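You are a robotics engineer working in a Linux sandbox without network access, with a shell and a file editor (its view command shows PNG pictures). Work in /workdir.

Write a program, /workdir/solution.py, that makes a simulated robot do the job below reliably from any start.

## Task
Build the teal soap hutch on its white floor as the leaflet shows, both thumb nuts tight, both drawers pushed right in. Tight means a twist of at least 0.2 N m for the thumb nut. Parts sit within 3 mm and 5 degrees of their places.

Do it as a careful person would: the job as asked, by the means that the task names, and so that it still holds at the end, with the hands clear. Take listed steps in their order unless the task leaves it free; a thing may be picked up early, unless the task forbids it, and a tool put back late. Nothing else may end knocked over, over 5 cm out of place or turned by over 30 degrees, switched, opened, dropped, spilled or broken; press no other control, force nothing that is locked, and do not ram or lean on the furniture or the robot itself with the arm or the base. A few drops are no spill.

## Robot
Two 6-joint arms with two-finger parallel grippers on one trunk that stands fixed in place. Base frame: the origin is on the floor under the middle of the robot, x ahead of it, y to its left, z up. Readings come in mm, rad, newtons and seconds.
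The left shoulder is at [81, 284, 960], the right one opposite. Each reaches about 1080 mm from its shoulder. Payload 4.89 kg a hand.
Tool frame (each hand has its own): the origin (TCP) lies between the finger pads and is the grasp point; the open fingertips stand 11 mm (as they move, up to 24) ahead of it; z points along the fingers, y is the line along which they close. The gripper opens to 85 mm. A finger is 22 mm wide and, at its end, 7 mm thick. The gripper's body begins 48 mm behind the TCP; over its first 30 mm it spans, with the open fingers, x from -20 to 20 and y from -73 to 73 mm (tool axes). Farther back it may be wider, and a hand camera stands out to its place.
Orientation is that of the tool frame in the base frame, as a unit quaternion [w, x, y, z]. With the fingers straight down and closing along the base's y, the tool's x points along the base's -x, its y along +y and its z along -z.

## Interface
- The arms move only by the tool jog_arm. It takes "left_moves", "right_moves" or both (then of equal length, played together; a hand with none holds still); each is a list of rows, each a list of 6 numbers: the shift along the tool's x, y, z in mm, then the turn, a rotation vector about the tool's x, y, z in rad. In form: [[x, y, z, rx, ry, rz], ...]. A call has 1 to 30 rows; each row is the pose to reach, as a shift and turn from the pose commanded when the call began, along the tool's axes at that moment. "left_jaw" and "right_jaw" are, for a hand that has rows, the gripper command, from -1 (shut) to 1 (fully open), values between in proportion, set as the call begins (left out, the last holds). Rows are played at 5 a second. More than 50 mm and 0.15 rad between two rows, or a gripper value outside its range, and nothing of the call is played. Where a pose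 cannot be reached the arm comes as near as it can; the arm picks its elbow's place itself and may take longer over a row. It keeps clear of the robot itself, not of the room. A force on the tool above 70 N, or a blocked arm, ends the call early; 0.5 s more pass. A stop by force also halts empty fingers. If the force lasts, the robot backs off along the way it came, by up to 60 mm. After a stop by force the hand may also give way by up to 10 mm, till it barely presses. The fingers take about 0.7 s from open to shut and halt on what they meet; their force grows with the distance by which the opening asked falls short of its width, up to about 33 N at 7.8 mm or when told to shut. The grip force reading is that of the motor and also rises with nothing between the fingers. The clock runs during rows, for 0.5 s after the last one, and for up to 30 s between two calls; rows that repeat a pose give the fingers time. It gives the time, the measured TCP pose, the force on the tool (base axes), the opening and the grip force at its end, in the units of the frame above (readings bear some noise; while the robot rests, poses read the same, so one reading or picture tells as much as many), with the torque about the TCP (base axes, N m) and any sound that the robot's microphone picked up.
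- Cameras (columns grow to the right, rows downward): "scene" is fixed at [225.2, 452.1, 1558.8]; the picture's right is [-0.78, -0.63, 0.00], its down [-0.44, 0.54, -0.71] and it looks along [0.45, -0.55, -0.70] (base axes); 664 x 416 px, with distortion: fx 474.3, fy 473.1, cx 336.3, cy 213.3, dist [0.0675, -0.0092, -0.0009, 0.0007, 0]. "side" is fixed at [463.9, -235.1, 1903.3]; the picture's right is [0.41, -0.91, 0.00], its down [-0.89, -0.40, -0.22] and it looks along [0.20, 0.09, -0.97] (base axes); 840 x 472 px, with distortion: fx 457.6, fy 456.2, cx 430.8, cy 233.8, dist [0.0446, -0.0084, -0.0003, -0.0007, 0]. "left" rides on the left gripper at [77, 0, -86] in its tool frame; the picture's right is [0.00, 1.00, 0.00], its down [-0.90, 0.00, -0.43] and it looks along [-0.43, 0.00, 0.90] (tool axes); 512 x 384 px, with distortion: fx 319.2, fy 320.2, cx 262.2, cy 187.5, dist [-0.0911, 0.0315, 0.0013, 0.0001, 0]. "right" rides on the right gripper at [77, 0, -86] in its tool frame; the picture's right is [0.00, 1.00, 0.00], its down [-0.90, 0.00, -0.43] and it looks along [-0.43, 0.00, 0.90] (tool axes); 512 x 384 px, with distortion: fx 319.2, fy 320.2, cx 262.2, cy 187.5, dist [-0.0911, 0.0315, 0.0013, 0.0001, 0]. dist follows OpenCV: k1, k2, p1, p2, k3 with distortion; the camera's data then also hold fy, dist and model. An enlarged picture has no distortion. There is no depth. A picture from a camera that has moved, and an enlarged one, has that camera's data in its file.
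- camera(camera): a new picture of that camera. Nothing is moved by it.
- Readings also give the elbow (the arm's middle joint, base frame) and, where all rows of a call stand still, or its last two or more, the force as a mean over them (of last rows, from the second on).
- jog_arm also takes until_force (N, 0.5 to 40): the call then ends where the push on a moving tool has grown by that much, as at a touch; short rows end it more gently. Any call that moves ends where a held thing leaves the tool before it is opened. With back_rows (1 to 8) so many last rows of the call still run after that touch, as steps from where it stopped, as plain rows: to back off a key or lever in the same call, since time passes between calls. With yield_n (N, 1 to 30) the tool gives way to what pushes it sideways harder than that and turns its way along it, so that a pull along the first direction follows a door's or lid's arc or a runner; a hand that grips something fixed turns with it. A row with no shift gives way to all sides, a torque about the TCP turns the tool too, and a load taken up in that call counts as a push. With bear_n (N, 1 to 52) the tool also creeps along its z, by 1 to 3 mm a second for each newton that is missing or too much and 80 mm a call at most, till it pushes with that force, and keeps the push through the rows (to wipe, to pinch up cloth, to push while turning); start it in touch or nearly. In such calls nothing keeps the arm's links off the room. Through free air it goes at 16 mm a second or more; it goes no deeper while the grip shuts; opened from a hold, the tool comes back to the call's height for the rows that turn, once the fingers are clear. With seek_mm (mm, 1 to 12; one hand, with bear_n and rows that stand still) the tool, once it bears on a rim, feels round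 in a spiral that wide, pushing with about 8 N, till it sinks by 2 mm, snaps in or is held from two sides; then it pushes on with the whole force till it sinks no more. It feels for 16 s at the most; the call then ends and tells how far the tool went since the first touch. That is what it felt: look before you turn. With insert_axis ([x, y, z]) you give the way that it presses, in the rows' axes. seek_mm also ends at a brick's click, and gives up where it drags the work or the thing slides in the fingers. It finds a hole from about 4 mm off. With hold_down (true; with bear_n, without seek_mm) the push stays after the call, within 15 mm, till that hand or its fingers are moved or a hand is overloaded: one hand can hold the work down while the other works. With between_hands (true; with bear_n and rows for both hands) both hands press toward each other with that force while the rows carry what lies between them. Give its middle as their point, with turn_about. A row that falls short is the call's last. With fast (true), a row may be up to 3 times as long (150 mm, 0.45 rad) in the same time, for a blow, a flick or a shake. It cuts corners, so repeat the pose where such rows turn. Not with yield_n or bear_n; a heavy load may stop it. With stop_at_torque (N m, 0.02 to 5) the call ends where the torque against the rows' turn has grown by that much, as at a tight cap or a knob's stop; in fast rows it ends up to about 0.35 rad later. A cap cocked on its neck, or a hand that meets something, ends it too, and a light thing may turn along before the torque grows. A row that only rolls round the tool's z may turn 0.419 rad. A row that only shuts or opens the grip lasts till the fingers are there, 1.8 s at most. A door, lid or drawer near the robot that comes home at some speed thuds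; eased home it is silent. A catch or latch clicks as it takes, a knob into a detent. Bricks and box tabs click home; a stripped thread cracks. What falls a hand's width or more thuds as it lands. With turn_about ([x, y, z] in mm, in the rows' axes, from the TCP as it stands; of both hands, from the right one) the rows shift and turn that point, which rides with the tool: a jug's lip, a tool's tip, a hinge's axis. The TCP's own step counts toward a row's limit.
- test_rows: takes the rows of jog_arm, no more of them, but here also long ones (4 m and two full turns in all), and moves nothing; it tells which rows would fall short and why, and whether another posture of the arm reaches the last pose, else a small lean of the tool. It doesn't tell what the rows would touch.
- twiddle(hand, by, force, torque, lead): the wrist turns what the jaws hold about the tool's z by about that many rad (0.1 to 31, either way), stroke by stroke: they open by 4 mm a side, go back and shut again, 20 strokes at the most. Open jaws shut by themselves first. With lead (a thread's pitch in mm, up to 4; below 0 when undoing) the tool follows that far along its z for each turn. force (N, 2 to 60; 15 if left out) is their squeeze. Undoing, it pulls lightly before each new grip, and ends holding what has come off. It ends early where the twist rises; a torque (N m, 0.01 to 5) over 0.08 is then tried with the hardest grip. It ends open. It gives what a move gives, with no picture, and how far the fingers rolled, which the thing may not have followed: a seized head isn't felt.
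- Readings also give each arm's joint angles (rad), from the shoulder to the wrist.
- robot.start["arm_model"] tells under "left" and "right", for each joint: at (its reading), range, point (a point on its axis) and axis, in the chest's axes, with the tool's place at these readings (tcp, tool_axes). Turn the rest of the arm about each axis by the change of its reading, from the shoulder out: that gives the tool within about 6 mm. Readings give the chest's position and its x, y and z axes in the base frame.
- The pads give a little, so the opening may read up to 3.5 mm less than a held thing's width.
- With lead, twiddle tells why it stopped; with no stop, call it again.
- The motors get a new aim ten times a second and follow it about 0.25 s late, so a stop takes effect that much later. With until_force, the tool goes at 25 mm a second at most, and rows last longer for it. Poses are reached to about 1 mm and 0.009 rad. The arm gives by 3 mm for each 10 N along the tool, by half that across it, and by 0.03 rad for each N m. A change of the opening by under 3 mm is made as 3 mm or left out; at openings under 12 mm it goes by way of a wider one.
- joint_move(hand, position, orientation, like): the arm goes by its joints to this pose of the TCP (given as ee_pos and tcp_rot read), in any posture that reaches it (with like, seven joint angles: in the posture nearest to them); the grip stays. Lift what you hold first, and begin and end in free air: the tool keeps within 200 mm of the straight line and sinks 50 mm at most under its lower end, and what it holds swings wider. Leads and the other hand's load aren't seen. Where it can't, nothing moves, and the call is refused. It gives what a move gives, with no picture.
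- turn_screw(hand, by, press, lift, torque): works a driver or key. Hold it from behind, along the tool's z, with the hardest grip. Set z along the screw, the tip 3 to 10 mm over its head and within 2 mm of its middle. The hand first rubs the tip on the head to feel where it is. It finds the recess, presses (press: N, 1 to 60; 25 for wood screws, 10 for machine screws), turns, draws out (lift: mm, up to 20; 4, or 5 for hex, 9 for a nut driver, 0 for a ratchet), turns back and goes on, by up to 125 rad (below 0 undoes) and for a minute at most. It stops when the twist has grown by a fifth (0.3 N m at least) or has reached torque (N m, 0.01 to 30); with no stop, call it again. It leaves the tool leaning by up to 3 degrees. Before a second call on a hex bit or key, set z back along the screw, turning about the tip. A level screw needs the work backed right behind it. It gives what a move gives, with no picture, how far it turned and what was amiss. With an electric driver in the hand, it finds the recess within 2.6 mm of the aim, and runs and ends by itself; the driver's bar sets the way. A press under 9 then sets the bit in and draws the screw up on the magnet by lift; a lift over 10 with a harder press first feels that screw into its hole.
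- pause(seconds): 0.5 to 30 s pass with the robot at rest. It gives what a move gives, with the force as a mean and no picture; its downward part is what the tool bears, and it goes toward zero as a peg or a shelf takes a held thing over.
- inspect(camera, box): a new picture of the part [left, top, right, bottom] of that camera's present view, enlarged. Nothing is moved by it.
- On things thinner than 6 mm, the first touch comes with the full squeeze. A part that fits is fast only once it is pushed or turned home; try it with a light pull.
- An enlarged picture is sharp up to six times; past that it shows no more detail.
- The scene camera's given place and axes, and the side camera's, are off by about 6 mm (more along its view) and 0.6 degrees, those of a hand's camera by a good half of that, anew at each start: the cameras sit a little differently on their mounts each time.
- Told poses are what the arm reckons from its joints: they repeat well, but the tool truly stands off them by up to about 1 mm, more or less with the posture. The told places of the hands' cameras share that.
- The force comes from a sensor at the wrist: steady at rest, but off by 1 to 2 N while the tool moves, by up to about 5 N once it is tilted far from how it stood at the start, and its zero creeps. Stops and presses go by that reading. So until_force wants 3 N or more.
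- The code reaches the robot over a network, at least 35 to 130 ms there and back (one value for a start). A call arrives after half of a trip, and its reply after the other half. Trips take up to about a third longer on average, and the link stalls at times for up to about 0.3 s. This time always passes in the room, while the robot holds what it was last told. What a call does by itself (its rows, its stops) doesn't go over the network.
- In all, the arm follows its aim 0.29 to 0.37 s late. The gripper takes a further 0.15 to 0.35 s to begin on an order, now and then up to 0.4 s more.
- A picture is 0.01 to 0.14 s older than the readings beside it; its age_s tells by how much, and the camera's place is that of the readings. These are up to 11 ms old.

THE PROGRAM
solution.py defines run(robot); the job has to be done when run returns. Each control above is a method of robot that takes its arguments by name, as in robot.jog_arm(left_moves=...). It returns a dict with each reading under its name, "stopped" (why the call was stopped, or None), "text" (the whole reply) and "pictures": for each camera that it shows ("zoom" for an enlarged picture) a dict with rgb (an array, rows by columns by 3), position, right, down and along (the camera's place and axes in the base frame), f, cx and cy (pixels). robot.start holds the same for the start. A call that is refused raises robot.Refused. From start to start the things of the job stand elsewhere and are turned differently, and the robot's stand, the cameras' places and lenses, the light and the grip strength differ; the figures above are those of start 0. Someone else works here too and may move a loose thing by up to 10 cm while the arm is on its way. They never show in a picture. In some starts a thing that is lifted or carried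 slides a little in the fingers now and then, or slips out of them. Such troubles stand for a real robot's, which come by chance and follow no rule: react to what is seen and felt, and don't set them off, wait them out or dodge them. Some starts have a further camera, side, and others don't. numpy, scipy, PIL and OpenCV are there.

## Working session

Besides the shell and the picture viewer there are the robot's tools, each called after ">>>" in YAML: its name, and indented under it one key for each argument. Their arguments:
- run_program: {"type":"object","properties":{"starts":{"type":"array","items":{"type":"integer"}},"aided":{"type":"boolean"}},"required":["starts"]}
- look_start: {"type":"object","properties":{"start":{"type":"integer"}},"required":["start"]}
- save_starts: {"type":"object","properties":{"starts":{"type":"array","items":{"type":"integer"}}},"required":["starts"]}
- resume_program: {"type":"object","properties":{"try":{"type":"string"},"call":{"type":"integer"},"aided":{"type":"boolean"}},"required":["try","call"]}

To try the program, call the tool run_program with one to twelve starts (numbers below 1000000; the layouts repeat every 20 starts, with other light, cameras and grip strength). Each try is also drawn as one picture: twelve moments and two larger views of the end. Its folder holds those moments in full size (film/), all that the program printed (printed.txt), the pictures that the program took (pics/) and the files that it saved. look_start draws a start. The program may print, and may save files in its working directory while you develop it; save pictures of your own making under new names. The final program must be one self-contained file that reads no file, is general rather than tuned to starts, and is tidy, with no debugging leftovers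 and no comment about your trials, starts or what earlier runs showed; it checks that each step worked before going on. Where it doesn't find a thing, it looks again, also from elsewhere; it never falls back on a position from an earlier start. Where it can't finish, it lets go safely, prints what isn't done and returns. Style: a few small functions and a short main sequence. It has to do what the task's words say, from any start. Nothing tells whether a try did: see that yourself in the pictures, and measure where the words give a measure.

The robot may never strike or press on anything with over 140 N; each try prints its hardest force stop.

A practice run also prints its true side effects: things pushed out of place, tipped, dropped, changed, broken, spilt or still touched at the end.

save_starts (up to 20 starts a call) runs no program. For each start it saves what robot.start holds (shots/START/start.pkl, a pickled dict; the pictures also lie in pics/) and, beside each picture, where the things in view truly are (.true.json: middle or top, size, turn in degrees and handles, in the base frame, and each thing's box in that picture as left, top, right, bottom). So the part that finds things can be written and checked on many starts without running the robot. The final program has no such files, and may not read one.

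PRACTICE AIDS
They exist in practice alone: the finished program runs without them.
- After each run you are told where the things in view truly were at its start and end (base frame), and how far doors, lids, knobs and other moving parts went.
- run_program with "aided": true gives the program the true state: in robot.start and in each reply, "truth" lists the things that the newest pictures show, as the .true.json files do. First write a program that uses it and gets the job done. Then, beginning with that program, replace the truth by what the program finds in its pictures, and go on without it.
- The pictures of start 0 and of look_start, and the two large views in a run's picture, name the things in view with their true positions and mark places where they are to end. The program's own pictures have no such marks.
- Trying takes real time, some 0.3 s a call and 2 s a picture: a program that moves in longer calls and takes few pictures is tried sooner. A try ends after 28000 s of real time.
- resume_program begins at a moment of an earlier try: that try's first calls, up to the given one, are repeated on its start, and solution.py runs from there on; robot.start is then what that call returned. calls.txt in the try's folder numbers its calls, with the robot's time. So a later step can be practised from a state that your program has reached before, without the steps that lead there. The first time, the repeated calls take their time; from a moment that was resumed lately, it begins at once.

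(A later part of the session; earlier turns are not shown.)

```bash
cd /workdir; ls; ls src tmp; wc -l src/*.py; cat build.py
```

```text
build.py
pics
runs
shots
solution.py
src
start0
tmp
src:
a2_parts.py
a_geom.py
b2_search.py
b_see.py
c_arm.py
d_plan.py
e_find.py
f_build.py
zdev.py

tmp:
D.json
a.py
base.py
cal.py
calx.py
cat.py
col.py
d1.py
dbg.py
dimfit.py
dims.py
f1.txt
f2.txt
feas.py
geo.py
jit.py
l1.png
l2.png
lay.py
lay.txt
lc.sh
lg.sh
lib.py
m.txt
m1.png
m18.txt
m2.png
m2.txt
m5.txt
mk12
mk18
mk5
mk7
mock.py
mont.py
n1.py
n2.py
o0.txt
o1.txt
old_solution_2219.py
ov.py
poses0.pkl
probe.py
rp.py
scenes0.png
scenes12.png
scenes18.png
scenes6.png
src_v1
st.py
sub.py
sv.py
t1.py
t2.py
v1.py
v2.py
  207 src/a2_parts.py
  165 src/a_geom.py
   60 src/b2_search.py
  219 src/b_see.py
  232 src/c_arm.py
   88 src/d_plan.py
  112 src/e_find.py
  257 src/f_build.py
  124 src/zdev.py
 1464 total
#!/usr/bin/env python
# build.py final | dev [upto] [run_dir k] [extra.py]
import sys,glob,json,pickle,base64
fs=sorted([f for f in glob.glob('/workdir/src/*.py') if 'zdev' not in f],key=lambda f:f.replace('_','0'))
s=''.join(open(f).read() for f in fs)
if sys.argv[1]=='dev':
    a=[x for x in sys.argv[2:] if not x.endswith('.py')]; upto=int(a[0]) if a else 14; st=''
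    if len(a)>1:
        st=json.load(open(glob.glob(f'/workdir/runs/{a[1]}/**/state{a[2]}.json',recursive=True)[0])); print('resume at call',pickle.loads(base64.b64decode(st))['n'])
    s+=f'\nSTATE={st!r}\nUPTO={upto}\nPAD=45\n'+open('/workdir/src/zdev.py').read()
    for x in sys.argv[2:]:
        if x.endswith('.py'): s+='\n'+open(x).read()
compile(s,'solution.py','exec'); open('/workdir/solution.py','w').write(s); print(len(s.splitlines()),'lines')
```

```bash
cd /workdir; cat src/a_geom.py src/a2_parts.py
```

```text
"""Builds the soap hutch in the leaflet's order, guided by the two hand cameras.

Lengths are in mm and poses are 4 x 4 matrices in the base frame. A part's own axes are those
that it has in the finished hutch: x to the back, y to the left, z up.
"""
import collections
import contextlib
import copy
import functools
import itertools

import cv2
import numpy as np
from scipy.linalg import eigh
from scipy.spatial.distance import cdist
from scipy.spatial.transform import Rotation

X, Y, Z = np.eye(3)
SAME = np.eye(4)
BENCH = 740.0


class Trouble(Exception):
    """A step that did not work."""


# ---------------------------------------------------------------- poses

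def shift(x=0.0, y=0.0, z=0.0):
    pose = np.eye(4)
    pose[:3, 3] = x, y, z
    return pose


def twist(step):
    """The pose that shifts by step[:3] and turns by the rotation vector step[3:]."""
    pose = shift(*step[:3])
    pose[:3, :3] = cv2.Rodrigues(np.array(step[3:], float))[0]
    return pose


def turn(axis, degrees):
    pose = np.eye(4)
    pose[:3, :3] = cv2.Rodrigues(axis * np.radians(degrees))[0]
    return pose


def turn_at(point, axis, degrees):
    return shift(*point) @ turn(axis, degrees) @ inv(shift(*point))


def fingers_down(yaw, tilt):
    """The tool with its fingers down, tilted forward about the line along which they close."""
    return turn(Z, yaw) @ turn(Y, 180 - tilt)


def inv(pose):
    return np.linalg.inv(pose)


def step_between(a, b):
    """The shift and turn that lead from pose a to pose b, along the axes of a."""
    way = inv(a) @ b
    return np.r_[way[:3, 3], Rotation.from_matrix(way[:3, :3]).as_rotvec()]


def apart(a, b):
    """How far two poses lie apart, in mm and degrees."""
    step = step_between(a, b)
    return np.linalg.norm(step[:3]), np.degrees(np.linalg.norm(step[3:]))


def placed(pose, points):
    return np.asarray(points) @ pose[:3, :3].T + pose[:3, 3]


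def unit(v):
    return v / np.maximum(np.linalg.norm(v, axis=-1, keepdims=True), 1e-9)


# ---------------------------------------------------------------- shapes

def loft(colour, outlines, axis, levels):
    """The faces and edges of a solid that has these outlines at rising levels along the axis 0, 1 or 2."""
    rings = np.array([np.insert(np.array(outline, float), axis, level, 1) for outline, level in zip(outlines, levels)])
    up = np.eye(3)[axis]
    if np.cross(rings[0], np.roll(rings[0], -1, 0)).sum(0) @ up < 0:
        rings = rings[:, ::-1]
    ahead = np.roll(rings, -1, 1)
    sides = unit(np.cross(ahead[:-1] - rings[:-1], rings[1:] - rings[:-1]))
    normals = np.concatenate([[sides[0] * 0 - up], sides, [sides[0] * 0 + up]])
    faces, edges = [(rings[0], -up, colour, False), (rings[-1], up, colour, False)], []
    for k, i in np.ndindex(rings.shape[:2]):
        edges.append((rings[k, i], ahead[k, i], normals[k, i], normals[k + 1, i]))
        if k < len(sides):
            rounded = max(sides[k, i] @ sides[k, i - 1], sides[k, i] @ sides[k, (i + 1) % len(rings[k])]) > 0.8
            faces.append((np.array([rings[k, i], ahead[k, i], ahead[k + 1, i], rings[k + 1, i]]), sides[k, i], colour, rounded))
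            edges.append((rings[k, i], rings[k + 1, i], sides[k, i - 1], sides[k, i]))
    return faces, edges


def prism(colour, outline, axis, low, high):
    return loft(colour, [outline] * 2, axis, sorted((low, high)))


def box(colour, xs, ys, zs):
    return prism(colour, [(xs[0], ys[0]), (xs[1], ys[0]), (xs[1], ys[1]), (xs[0], ys[1])], 2, *zs)


def arc(centre, radius, start, end, count):
    angles = np.radians(np.linspace(start, end, count))
    return list(np.c_[np.cos(angles), np.sin(angles)] * radius + centre)


def peg(colour, centre, width, axis, low, high):
    return prism(colour, arc(centre, width / 2, 0, 342, 20), axis, low, high)


def turned(colour, centre, widths, levels):
    return loft(colour, [arc(centre, width / 2, 0, 342, 20) for width in widths], 2, levels)


def unmarked(solid):
    """A solid that hides and bars things, but whose own edges are not looked for."""
    faces, edges = solid
    return faces, [(a, b, 0 * a, 0 * b) for a, b, _, _ in edges]


def moved(pose, solids):
    axes = pose[:3, :3]
    return [([(placed(pose, corners), axes @ normal, *look) for corners, normal, *look in faces],
             [(*placed(pose, (a, b)), axes @ one, axes @ other) for a, b, one, other in edges]) for faces, edges in solids]


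def both(size):
    return -size / 2, size / 2


class Thing:
    """A rigid thing made of prisms, with its pose as last measured."""

    def __init__(self, name, solids, pose=None):
        self.name, self.solids, self.pose = name, solids, pose
        self.faces = [face for faces, _ in solids for face in faces]
        self.edges = np.array([edge for _, edges in solids for edge in edges])
        ends = [np.array(edges)[:, :2].reshape(-1, 3) for _, edges in solids]
        self.boxes = np.array([(corners.min(0), corners.max(0)) for corners in ends])
        self.dots = np.vstack([np.linspace(a, b, int(np.linalg.norm(b - a) / 12) + 2) for a, b, _, _ in self.edges])
        self.dots = self.dots[np.unique(np.round(self.dots / 3), axis=0, return_index=True)[1]]
        self.corners = np.array(list(itertools.product(*zip(self.dots.min(0), self.dots.max(0)))))

    def points(self):
        return placed(self.pose, self.dots)

    def distance(self, points):
        """How far each point lies outside the boxes round the solids."""
        local = placed(inv(self.pose), points)[:, None]
        out = np.maximum(self.boxes[:, 0] - local, local - self.boxes[:, 1])
        return (np.linalg.norm(np.maximum(out, 0), axis=2) + np.minimum(out.max(2), 0)).min(1)

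    def at(self, pose):
        """The same thing, thought of as lying elsewhere."""
        other = copy.copy(self)
        other.pose = pose
        return other


# ---------------------------------------------------------------- the parts

HOLES = [(x, y) for y in (-135, 135) for x in (40, -55)]
PEGS = (-54, -18, 18, 54)
FLOOR_TOP, CHEEK_HEIGHT, DOWEL_DEPTH = 18.0, 165.0, 13.0
LOOSE = 38.0  # the opening at which the back panel can swing upright between leaning fingers


def floor_shape():
    jig = [unmarked(box("wood", (x * i, 103 * i), (y * j, 168 * j), (0, 11)))
           for i in (-1, 1) for j in (-1, 1) for x, y in ((48, 150.5), (85.5, 111))]
    return [box("white", (-84.9, 85), both(300), (0, 18)), box("teal", (-85, -84.9), both(300), (0, 17.9)),
            box("wood", (-75, 65), both(8), (18, 29.5)), *(peg("dark", hole, 10.3, 2, 18, 18.05) for hole in HOLES), *jig]


def dowel_shape():
    return [turned("wood", (0, 0), (5.3, 8, 8, 5.3), (0, 2.5, 32.5, 35))]


def strip_shape():
    return [box("wood", both(30), both(160), (-5, 12.5)), *(peg("dark", (0, y), 10.3, 2, 12.5, 12.55) for y in PEGS),
            *(peg("white", (0, y), 7, 2, 12.5, 12.55) for y in (-72, 72))]


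def comb_shape():
    return [box("wood", (x - 9, x + 9), ys, (-5, 34.5)) for x in (-24.5, 60.5) for ys in ((-22, -8), (8, 62), (78, 132), (139, 156.5))]


def rests_shape():
    return [box("wood", (6 * i, 22 * i), (90.5 * j, 108.5 * j), (-29, 3.5)) for i in (-1, 1) for j in (-1, 1)]


def cheek_shape(inward):
    low = [(-85, 0), (85, 0), (85, 100), (-54, 100), (-54, 86.7), (-66, 86.7), (-66, 100), *arc((-73, 88), 12, 90, 180, 5)]
    high = [(85, 100), (85, 165), *arc((22, 145), 20, 90, 180, 6), *arc((-33, 135), 35, 0, -90, 8)]
    return [prism("teal", low, 1, *both(15)), prism("teal", high, 1, *both(15)), peg("steel", (35, 0), 5.7, 2, 165, 190),
            box("wood", (-74, 66), (7.5 * inward, 15.5 * inward), (52, 60)),
            box("wood", (70.5, 77.2), (1.5 * inward, 7.52 * inward), (1, 165.02))]


def shelf_shape():
    return [box("white", (-68, 77), both(253), (0, 8.6)), box("white", (-77, -68), both(253), (0, 19.4)),
            box("white", (-40, 77), both(9), (8.6, 41.4))]


def rod_shape():
    return [peg("steel", (0, 0), 9.5, 1, *both(289)), *(peg("steel", (0, 0), 15, 1, s * 144.5, s * 154) for s in (-1, 1))]


def roof_shape():
    return [box("teal", both(75), both(300), (0, 15)), box("teal", (28.5, 37.5), both(220), (15, 43)),
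            *(peg("dark", (-12.5, y), 7.5, 2, 15, 15.05) for y in (-135, 135))]


def nut_shape():
    return [peg("brass", (0, 0), 18.3, 2, 0, 4.8), turned("brass", (0, 0), (27, 27, 22.5), (4.8, 15.7, 16.8))]


def drawer_shape():
    return [box("teal", (-77, -68), both(121), (0, 49.3)), box("white", (71, 77), both(109), (0, 45)),
            *(box("white", (-68, 77), (s * 54.5, s * 60.5), (0, 45)) for s in (-1, 1)),
            box("white", (-68, 71), both(109), (0, 4)),
            peg("white", (0, 27), 9, 0, -88.5, -77), peg("white", (0, 27), 17, 0, -94, -88.5)]


def fingertip(opening):
    """How far the fingertips stand ahead of the TCP."""
    return np.sqrt(57 ** 2 - (opening / 2 - 5) ** 2) - 32.6


def hand_shape(opening):
    gap, tip = opening / 2, fingertip(opening)
    finger = [(gap, tip), (gap + 7.5, tip), (gap + 7.5, tip - 8), (gap + 14, tip - 8), (gap + 14, tip - 42), (gap, tip - 42)]
    links = [(gap, tip - 43), (gap + 14, tip - 36), (gap + 32, tip - 42), (62 + 0.12 * opening, -62 - 0.3 * opening),
             (45, -100), (0, -100), (0, -47), (0.7 * gap, -47)]
    return [*(prism("dark", np.array(part) * [side, 1], 0, *both(width))
              for part, width in ((finger, 22), (links, 36)) for side in (-1, 1)),
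            box("dark", (58, 95), both(28), (-116, -80)), box("dark", (-54, -30), both(28), (-116, -80)),
            prism("dark", arc((0, 0), 39, 0, 315, 8), 2, -200, -100)]


# A grip is the tool's pose, seen from the part. A goal is a place for a part, with the names of the things
# that take it there, a function that gives the ways in for a grip, and one that ends the job.
# A way holds the part's poses, seen from the goal: first those while it is held, then those
# that the hand goes on to as if it still held it.
Grip = collections.namedtuple("Grip", "cost pose width point")
Goal = collections.namedtuple("Goal", "pose mates ways finish")
Way = collections.namedtuple("Way", "cost held after", defaults=[()])
CHEEKS = ("right cheek", "left cheek")


def pinches(points, yaw, width, tilts, cost=0.0):
    """Grips whose fingertips cross one of the points, the first being the best; yaw 0 closes along y."""
    return [Grip(cost + 0.3 * k + (tilt / 40) ** 2, shift(*point) @ fingers_down(yaw + flip, tilt)
                 @ shift(-np.clip(0.3 * tilt, -11, 11), 0, -fingertip(width)), width, np.array(point, float))
            for k, point in enumerate(points) for flip in (0, 180) for tilt in tilts]


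def spins(axis, step, span=360):
    return [turn(axis, angle) for angle in range(0, span, step)]


def flat(height=0.0, step=5, span=360):
    """The ways in which a thing may stand on the bench."""
    return [shift(z=BENCH + height) @ spin for spin in spins(Z, step, span)]


class Part(Thing):
    """A thing to build in.

    lies are the ways in which it may lie, and rise lifts it out of there. home is its goal.
    alike are the turns that leave it looking the same.
    """

    def __init__(self, name, solids, lies, rise, grips, home, alike=(SAME,)):
        super().__init__(name, solids)
        self.lies, self.rise, self.grips, self.home, self.alike = lies, rise, grips, home, alike


def from_above(height):
    return lambda grip: [Way(0, [shift(z=height), shift(z=height - 12), SAME])]


def shelf_ways(grip):
    """Rolled, the shelf is narrower and can't catch the edge of a cheek; it is levelled between them."""
    level = [shift(-30, 0, 4), shift(z=4), SAME]
    return [Way(0, [shift(x, 0, 32) @ turn_at(4.3 * Z, X, roll) for x in (-165, -147, -30)] + level) for roll in (-13, 13)]


def drawer_ways(grip):
    return [Way(0, [*(shift(x, 0, 3) for x in (-163, -135, -60)), shift(-60)])]


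def panel_ways(grip):
    """The arms are too short to hold the panel upright over its grooves. It is set into their mouths
    leaning, one corner first, which eases that cheek outward and makes room for the other corner.
    Then it is drawn against the grooves' front walls and pushed upright by the loosened fingers."""
    steps = [shift(x, y, CHEEK_HEIGHT + z) @ turn_at(132 * Y, X, -roll) for x, y, z, roll in
             ((2, -2, 8, 2), (2, -2, -2.5, 2), (2, 2, -2.5, 1.5), (2, 2, -2, 0), (-1, 0, -3.5, 0))]
    loose = shift((LOOSE - grip.width) / 2)
    return [Way(lean / 3, [step @ turn_at(-3 * X, Y, -lean) for step in steps],
                [shift(z=CHEEK_HEIGHT - 3) @ tilt @ loose for tilt in (turn(Y, -lean), turn_at(grip.point, Y, -lean - 15))])
            for lean in range(9, 28, 3)]


def roof_ways(grip):
    """The holes have play enough for the roof to lean a little."""
    return [Way(lean / 2, [shift(z=z) @ turn_at((-37.5, 0, 0), Y, -lean) for z in (31, 19, 0)]) for lean in (0, 2, 4)]


def rod_ways(grip):
    return [Way(roll / 40, [shift(z=z) @ turn(Y, -roll) for z in (22, 11)]) for roll in (0, 15, 30, 45)]


def nut_ways(grip):
    """The hand screws the nut down in strokes, the longer the better."""
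    return [Way(120 / half, [shift(z=z) @ turn(Z, half) for z in (16, 7)], [turn(Z, half * k) for k in (1, 0.5, 0, -0.5, -1)])
            for half in (30, 45, 60)]


def dowel(hole):
    return Part("dowel", dowel_shape(), flat(5, span=1), 30, pinches([(0, 0, 17)], 0, 8, range(-40, 41, 10))[:9],
                Goal(shift(*hole, FLOOR_TOP - DOWEL_DEPTH), ["floor"], from_above(DOWEL_DEPTH + 6), set_down), spins(Z, 15))


def cheek(name, side):
    return Part(name, cheek_shape(-side), flat(5), 45,
                pinches([(14, 0, 126), (-15, 0, 74), (-32, 0, 68)], 0, 15, range(-60, 61, 10)),
                Goal(shift(0, 135 * side, FLOOR_TOP), ["floor", "dowel"], from_above(35 - DOWEL_DEPTH + 6), set_down))


def panel():
    grips = [grip for y in range(-60, 61, 20)
             for grip in pinches([(0, y, 126), (0, y, 136)], 90, 6, range(-70, 71, 10), (y / 30) ** 2)]
    return Part("back panel", [box("white", both(6), both(265), (0, 162.5))], flat(5, span=180), 45, grips,
                Goal(shift(73.8, 0, FLOOR_TOP), CHEEKS, panel_ways, stand_up), spins(Z, 180))


def shelf():
    return Part("shelf", shelf_shape(), flat(), 30, pinches([(x, 0, 13) for x in (0, 15, -15, 30, -25)], 0, 9, range(-30, 31, 10)),
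                Goal(shift(-7, 0, FLOOR_TOP + 60), CHEEKS, shelf_ways, set_down))


def rod():
    grips = [grip for y in (0, -30, 30) for grip in pinches([(0, y, -9)], 90, 9.5, range(-40, 41, 10), abs(y) / 30)]
    return Part("rod", rod_shape(), flat(29, 3, 180), 30, grips,
                Goal(shift(-60, 0, FLOOR_TOP + 91.5), CHEEKS, rod_ways, set_down), spins(Z, 180))


def roof():
    grips = [grip for y in range(-90, 91, 30) for point, width, cost in (((33, y, 19), 9, 0), ((0, y, 3.5), 75, 1))
             for grip in pinches([point], 90, width, range(-50, 51, 10), cost + (y / 40) ** 2)]
    return Part("roof", roof_shape(), flat(step=4), 30, grips,
                Goal(shift(47.5, 0, FLOOR_TOP + CHEEK_HEIGHT), CHEEKS, roof_ways, set_down))


def nut(side):
    return Part("thumb nut", nut_shape(), flat(span=1), 30,
                pinches([(0, 0, 4)], 0, 27, range(-40, 41, 10))[:9],
                Goal(shift(35, 135 * side, FLOOR_TOP + CHEEK_HEIGHT + 15), CHEEKS, nut_ways, screw_on), spins(Z, 15))


def drawer(side):
    return Part("drawer", drawer_shape(), flat(), 30, pinches([(-72.5, y, 24) for y in (25, -25)], 90, 9, range(-30, 31, 10)),
                Goal(shift(-7, 65.75 * side, FLOOR_TOP), ["floor", *CHEEKS], drawer_ways, push_home))
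```

```bash
cd /workdir; cat src/b_see.py src/b2_search.py
```

```text
# ---------------------------------------------------------------- fitting shapes to pictures

LAB = {"bench": (42, 10, 16), "white": (72, 1, 4), "teal": (55, -30, -3), "wood": (50, 14, 30),
       "brass": (42, 5, 42), "steel": (42, 0, 2), "dark": (12, 2, 3)}
BEVEL = 0.6  # the radius to which the parts' edges are rounded


class Picture:
    """An undistorted picture; its pose has the columns right, down, along and position."""

    def __init__(self, data, mount):
        self.f, self.centre = data["f"], np.array([data["cx"], data["cy"]])
        self.pose = shift(*data["position"])
        axes = np.array([data["right"], data["down"], data["along"]]).T
        self.pose[:3, :3] = Rotation.from_matrix(axes).as_matrix()
        self.pose = self.pose @ mount
        rgb = cv2.GaussianBlur(data["rgb"].astype(np.float32) / 255, (0, 0), 0.7)
        self.lab = cv2.cvtColor(rgb, cv2.COLOR_RGB2Lab)
        self.size = np.array(self.lab.shape[1::-1])
        self.hands = []

    def project(self, points):
        """Pixels and depths of points of the base frame."""
        local = placed(inv(self.pose), points)
        return local[..., :2] / np.maximum(local[..., 2:], 1) * self.f + self.centre, local[..., 2]


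def render(picture, things):
    """The nearness (one over depth), look and colour that each pixel ought to have."""
    near = np.zeros(picture.size[::-1], np.float32)
    index = np.zeros(near.shape, np.int32)
    looks, colours = [hash(("bench", 0, 0, 2))], [LAB["bench"]]
    for thing in things + picture.hands:
        view = inv(picture.pose) @ thing.pose
        for corners, normal, colour, rounded in thing.faces:
            local, facing = placed(view, corners), view[:3, :3] @ normal
            if facing @ local[0] >= 0 or local[:, 2].min() < 8:
                continue
            pixels = local[:, :2] / local[:, 2:] * picture.f + picture.centre
            low = np.maximum(pixels.min(0).astype(int), 0)
            high = np.minimum(pixels.max(0).astype(int) + 2, picture.size)
            if (high <= low).any():
                continue
            inside = np.zeros((high - low)[::-1], np.uint8)
            cv2.fillPoly(inside, [np.round((pixels - low) * 16).astype(np.int32)], 1, shift=4)
            u, v = ((np.arange(low[k], high[k]) - picture.centre[k]) / picture.f for k in (0, 1))
            nearness = (facing[0] * u + facing[1] * v[:, None] + facing[2]) / (facing @ local[0])
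            nearness = nearness.clip(1 / local[:, 2].max(), 1 / local[:, 2].min())
            window = np.s_[low[1]:high[1], low[0]:high[0]]
            front = (inside > 0) & (nearness > near[window])
            near[window][front], index[window][front] = nearness[front], len(looks)
            way = () if rounded else np.round(2 * thing.pose[:3, :3] @ normal).astype(int).tolist()
            looks.append(hash((colour, *way)))
            colours.append(LAB[colour])
    return cv2.erode(near, np.ones((3, 3))), np.array(looks)[index], np.array(colours, np.float32)[index]


def outline(picture, thing, rendering):
    """Points on the edges of a thing that the picture ought to show.

    Gives the points, their pixels, the direction across the edge, the colour step to expect
    in that direction, and whether the edge stands apart from others.
    """
    a, b = placed(thing.pose, thing.edges[:, 0]), placed(thing.pose, thing.edges[:, 1])
    normals = thing.edges[:, 2:] @ thing.pose[:3, :3].T
    front = np.einsum("eki,ei->ek", normals, picture.pose[:3, 3] - a) > 0
    sharp = (normals[:, 0] * normals[:, 1]).sum(1) < 0.8
    corner = normals.sum(1)
    rim = unit(np.cross(b - a, a - picture.pose[:3, 3]))
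    rim = np.where(front.all(1)[:, None], unit(corner), rim * np.sign((rim * corner).sum(1))[:, None])
    a, b = (end + BEVEL * sharp[:, None] * (rim - corner) for end in (a, b))
    (from_pixel, from_depth), (to_pixel, to_depth) = picture.project(a), picture.project(b)
    shown = ((front.sum(1) == 1) | (front.all(1) & sharp)) & (np.minimum(from_depth, to_depth) > 20)
    counts = np.ceil(np.linalg.norm(to_pixel - from_pixel, axis=1) / 4).clip(1, 300).astype(int) * shown
    edge = np.repeat(np.arange(len(a)), counts)
    along = (np.arange(len(edge)) - (np.cumsum(counts) - counts)[edge] + 0.5) / counts[edge]
    points = a[edge] + along[:, None] * (b - a)[edge]
    pixels, depth = picture.project(points)
    across = unit(to_pixel - from_pixel)[edge, ::-1] * [1, -1]
    near, look, colour = rendering

    def beside(image, offset):
        u, v = np.round(pixels + offset * across).clip(0, picture.size - 1).astype(int).T
        return image[v, u]

    keep = ((pixels > 5) & (pixels < picture.size - 6)).all(1) & (beside(near, 0) * (depth - 2) < 1)
    keep &= beside(look, -1.6) != beside(look, 1.6)
    alone = (beside(look, -4) == beside(look, -1.6)) & (beside(look, 4) == beside(look, 1.6))
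    step = beside(colour, 1.6) - beside(colour, -1.6)
    return points[keep], pixels[keep], across[keep], step[keep], alone[keep]


def contrast(picture, pixels, across, step, reach):
    """How strong an edge of the expected sense is at each pixel from -reach to reach across."""
    line = pixels[:, None] + np.arange(-reach - 1, reach + 2)[:, None] * across[:, None]
    aside = 1.2 * across[:, None, ::-1] * [1, -1]
    lab = sum(cv2.remap(picture.lab, (line + k * aside).astype(np.float32), None, cv2.INTER_LINEAR,
                        borderMode=cv2.BORDER_REPLICATE) for k in (-1, 0, 1)) / 3
    slope = (lab[:, 2:] - lab[:, :-2]) / 2
    sense = np.einsum("npi,ni->np", unit(slope), unit(step * [0.5, 1, 1]))
    return np.linalg.norm(slope, axis=2) * np.where(step.any(1)[:, None], (1 + 2 * sense).clip(0, 1), 1)


def leverage(picture, points, across, pose):
    """How far each point moves across its edge, in pixels, for a small step of pose."""
    local = placed(inv(picture.pose), points)
    inward = -(across * local[:, :2]).sum(1) / local[:, 2]
    pull = np.c_[across, inward] * picture.f / local[:, 2:] @ picture.pose[:3, :3].T @ pose[:3, :3]
    return np.c_[pull, np.cross(placed(inv(pose), points), pull)]


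def best_step(strength, rows, spread, expected):
    """The step, within about its spread, that lays the most points on edges."""
    if len(rows) < 10:
        return np.zeros(6)
    strength = cv2.GaussianBlur((strength / (strength + 3)).astype(np.float32), (7, 1), 1.2)
    strength[:, [0, -1]] = strength.mean()
    reach, random = strength.shape[1] // 2, np.random.default_rng(0)
    best, some = np.zeros((1, 6)), np.arange(len(rows))[::len(rows) // 400 + 1]
    for scale in (1.0, 0.4, 0.2, 0.1):
        steps = np.r_[best, best[random.integers(len(best), size=2000)] + random.normal(size=(2000, 6)) * spread * scale]
        at = np.round(steps @ rows[some].T + expected[some] + reach).astype(int).clip(0, 2 * reach)
        score = strength[some, at].mean(1) - 0.003 * ((steps / spread) ** 2).sum(1)
        best = steps[np.argsort(-score)[:20]]
    return best[0]


def nearest_peaks(strength, expected, width):
    """For each point the offset of the edge near the expected one, and how much it counts."""
    before, here, after = strength[:, :-2], strength[:, 1:-1], strength[:, 2:]
    offset = np.arange(here.shape[1]) - here.shape[1] // 2
    offset = offset + (0.5 * (before - after) / np.minimum(before + after - 2 * here, -1e-6)).clip(-1, 1)
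    peak = (here >= before) & (here > after)
    weight = peak * here ** 2 / (here ** 2 + 2) * np.exp(-0.5 * ((offset - expected[:, None]) / width) ** 2)
    pick = np.arange(len(weight)), weight.argmax(1)
    return offset[pick], weight[pick]


def edge_samples(pictures, scene, things, movers, reach):
    """For each point on the things' outlines: how the movers and the mount shift it, the contrast
    across it, how far to trust it, and the numbers of its thing and its picture."""
    samples = []
    for picture in pictures:
        rendering = render(picture, things + [thing for thing in scene if thing not in things])
        for k, thing in enumerate(things):
            points, pixels, across, step, alone = outline(picture, thing, rendering)
            if len(points):
                rows = np.zeros((len(points), len(movers) + 1, 6))
                rows[:, -1] = rows[:, movers.index(picture)] = -leverage(picture, points, across, picture.pose)
                if thing in movers:
                    rows[:, k] = leverage(picture, points, across, thing.pose)
                samples.append((rows.reshape(len(points), -1), contrast(picture, pixels, across, step, reach),
                                np.where(alone, 0.3, 0.04), np.full(len(points), k), np.full(len(points), movers.index(picture))))
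    return [np.concatenate(column) for column in zip(*samples)]


def fit(pictures, scene, spreads, anchors=(), wobble=(1e-3, 1e-6), mount=(1e-3, 1e-6)):
    """Moves things, each by about its spread at most, till their edges lie on those in the pictures.

    Anchors are things that stay. Each picture may be off by wobble (mm, rad), and all of them
    together by mount. Gives the share of its edges that each thing was found to have, and the
    correction of the mount.
    """
    things, movers = [*spreads, *anchors], [*spreads, *pictures]
    spread = np.concatenate([*spreads.values(), *[np.repeat(wobble, 3)] * len(pictures), np.repeat(mount, 3)])
    moved = np.zeros(len(spread))
    for reach, widths in ((30, (3, 2, 1.5)), (8, (2.5, 1.5, 1, 1)), (4, (1.2, 1, 0.8, 0.8))):
        samples = edge_samples(pictures, scene, things, movers, reach)
        if not samples:
            return dict.fromkeys(things, 0.0), SAME
        rows, strength, trust, owner, source = samples
        expected = np.zeros(len(rows))
        for k in reversed(range(len(movers) if reach > 10 else 0)):
            block, mine = np.s_[6 * k:6 * k + 6], (owner == k) & (k < len(spreads))
            mine |= (source == k) & ((owner >= len(spreads)) | (mount[0] > 1))
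            room = spread[block] + spread[-6:] * (k >= len(spreads))
            expected += rows[:, block] @ best_step(strength[mine], rows[mine, block], room, expected[mine])
        for width in widths:
            offset, weight = nearest_peaks(strength, expected, width)
            weighted = rows.T * (weight * trust)
            step = np.linalg.solve(weighted @ rows + np.diag(spread ** -2.0), weighted @ offset - moved / spread ** 2)
            expected = rows @ step
        moved += step
        for k, mover in enumerate(movers):
            mover.pose = mover.pose @ twist(step[6 * k:6 * k + 6] + step[-6:] * (mover in pictures))
    found = {thing: share(rows[owner == k, 6 * k:6 * k + 3], weight[owner == k] > 0.2) for k, thing in enumerate(things[:len(spreads)])}
    return found, twist(moved[-6:])


def share(pulls, found):
    """The share of edge points that were found; it is less if those that fix one direction are missing."""
    ways, slack = unit(pulls), 6 * np.eye(3)
    worst = eigh(ways[found].T @ ways[found] + slack, ways.T @ ways + slack, eigvals_only=True)[0]
    plain = found.sum() / (len(found) + 5)
    return np.sqrt(plain * min(plain, worst))


def hue(lab):
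    """Which of a few plain colours each pixel is nearest to, however brightly it is lit."""
    plain = np.array([LAB[colour] for colour in ("bench", "white", "teal", "brass")], float)
    return cdist(*(c[:, 1:] / (c[:, :1] + 16) for c in (lab, plain))).argmin(1)


def colour_share(pictures, thing, scene):
    """The share of a thing's pixels that have the colour they ought to."""
    others, right = [t for t in scene if t is not thing], []
    for picture in pictures:
        near, _, colour = render(picture, others + [thing])
        mine = near > render(picture, others)[0]
        right += list(hue(picture.lab[mine]) == hue(colour[mine]))
    return sum(right) / (len(right) + 5)


def likeness(pictures, thing, scene, spread, anchors=(), wobble=(1e-3, 1e-6)):
    """Fits a copy of the thing to the pictures; gives how well it fits, from 0 to 1, and its pose."""
    ghost, views = thing.at(thing.pose), [copy.copy(picture) for picture in pictures]
    edges = fit(views, scene, {ghost: spread}, anchors, wobble)[0][ghost]
    return edges * (0.4 + 0.6 * colour_share(views, ghost, scene)), ghost.pose

# ---------------------------------------------------------------- searching the bench

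CELL = 4.0
AREA_LOW, AREA_CELLS = np.array([440.0, -1020.0]), np.array([200, 430])


class Survey:
    """The colour slopes that several pictures agree on, in level planes over the bench.

    What the known things hide is left out, and so are their own edges.
    """

    def __init__(self, pictures, known):
        self.pictures, self.planes, self.sources = pictures, {}, []
        for picture in pictures:
            near, look, _ = render(picture, known)
            near[(look != np.roll(look, 1, 0)) | (look != np.roll(look, 1, 1))] = 1
            lab = cv2.GaussianBlur(picture.lab, (0, 0), picture.f / 330) * np.float32([0.5, 1, 1])
            self.sources.append(np.dstack([lab, cv2.dilate(near, np.ones((3, 3)))]))

    def plane(self, height):
        level = round(height / 5)
        if level not in self.planes:
            xs, ys = np.meshgrid(*(AREA_LOW[k] + CELL * np.arange(AREA_CELLS[k]) for k in (0, 1)), indexing="ij")
            total, count = 0, 0
            for picture, source in zip(self.pictures, self.sources):
                pixels, depth = picture.project(np.dstack([xs, ys, np.full_like(xs, 5 * level)]))
                view = cv2.remap(source, pixels.astype(np.float32), None, cv2.INTER_LINEAR, borderValue=(0, 0, 0, 1))
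                seen = cv2.erode(np.uint8(view[..., 3] * np.maximum(depth - 8, 10) < 1), np.ones((3, 3)))
                slope = np.dstack(np.gradient(view[..., :3], axis=(0, 1))).transpose(2, 0, 1)
                total, count = total + seen * slope / (np.linalg.norm(slope, axis=0) + 3), count + seen
            self.planes[level] = np.float32(total / (count + 1.0))
        return self.planes[level]

    def match(self, thing, pose):
        """For every cell of the bench, how well the thing would fit there, lying as in pose."""
        eye = shift(-300, 0, pose[2, 3] + 470) @ turn(Y, 147) @ turn(Z, -90)
        model = Picture(dict(f=400, cx=160, cy=160, rgb=np.zeros((320, 320, 3)), position=eye[:3, 3],
                             right=eye[:3, 0], down=eye[:3, 1], along=eye[:3, 2]), SAME)
        ghost = thing.at(pose)
        points, _, across, step, _ = outline(model, ghost, render(model, [ghost]))
        way = unit(leverage(model, points, across, SAME)[:, :2])
        weights = np.float32(way[:, :, None] * unit(step * [0.5, 1, 1])[:, None]).reshape(-1, 6)
        chosen = np.flatnonzero(step.any(1))
        chosen, inner = chosen[::len(chosen) // 90 + 1], AREA_CELLS - 90
        score = np.zeros(inner, np.float32)
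        for k in chosen:
            i, j = np.round(points[k, :2] / CELL).astype(int).clip(-45, 45) + 45
            score += np.einsum("c,cij->ij", weights[k], self.plane(points[k, 2])[:, i:i + inner[0], j:j + inner[1]])
        return score / max(len(chosen), 1)

    def guesses(self, thing, lies):
        """The likeliest poses of a thing, out of all places and the given ways to lie."""
        scores = np.array([self.match(thing, lie) for lie in lies])
        for _ in range(60):
            k, i, j = np.unravel_index(scores.argmax(), scores.shape)
            yield shift(*(AREA_LOW + CELL * (np.array([i, j]) + 45))) @ lies[k]
            alike = [np.linalg.norm(step_between(lies[k], lie)[3:]) < 0.6 for lie in lies]
            scores[alike, max(i - 5, 0):i + 6, max(j - 5, 0):j + 7] = -1
```

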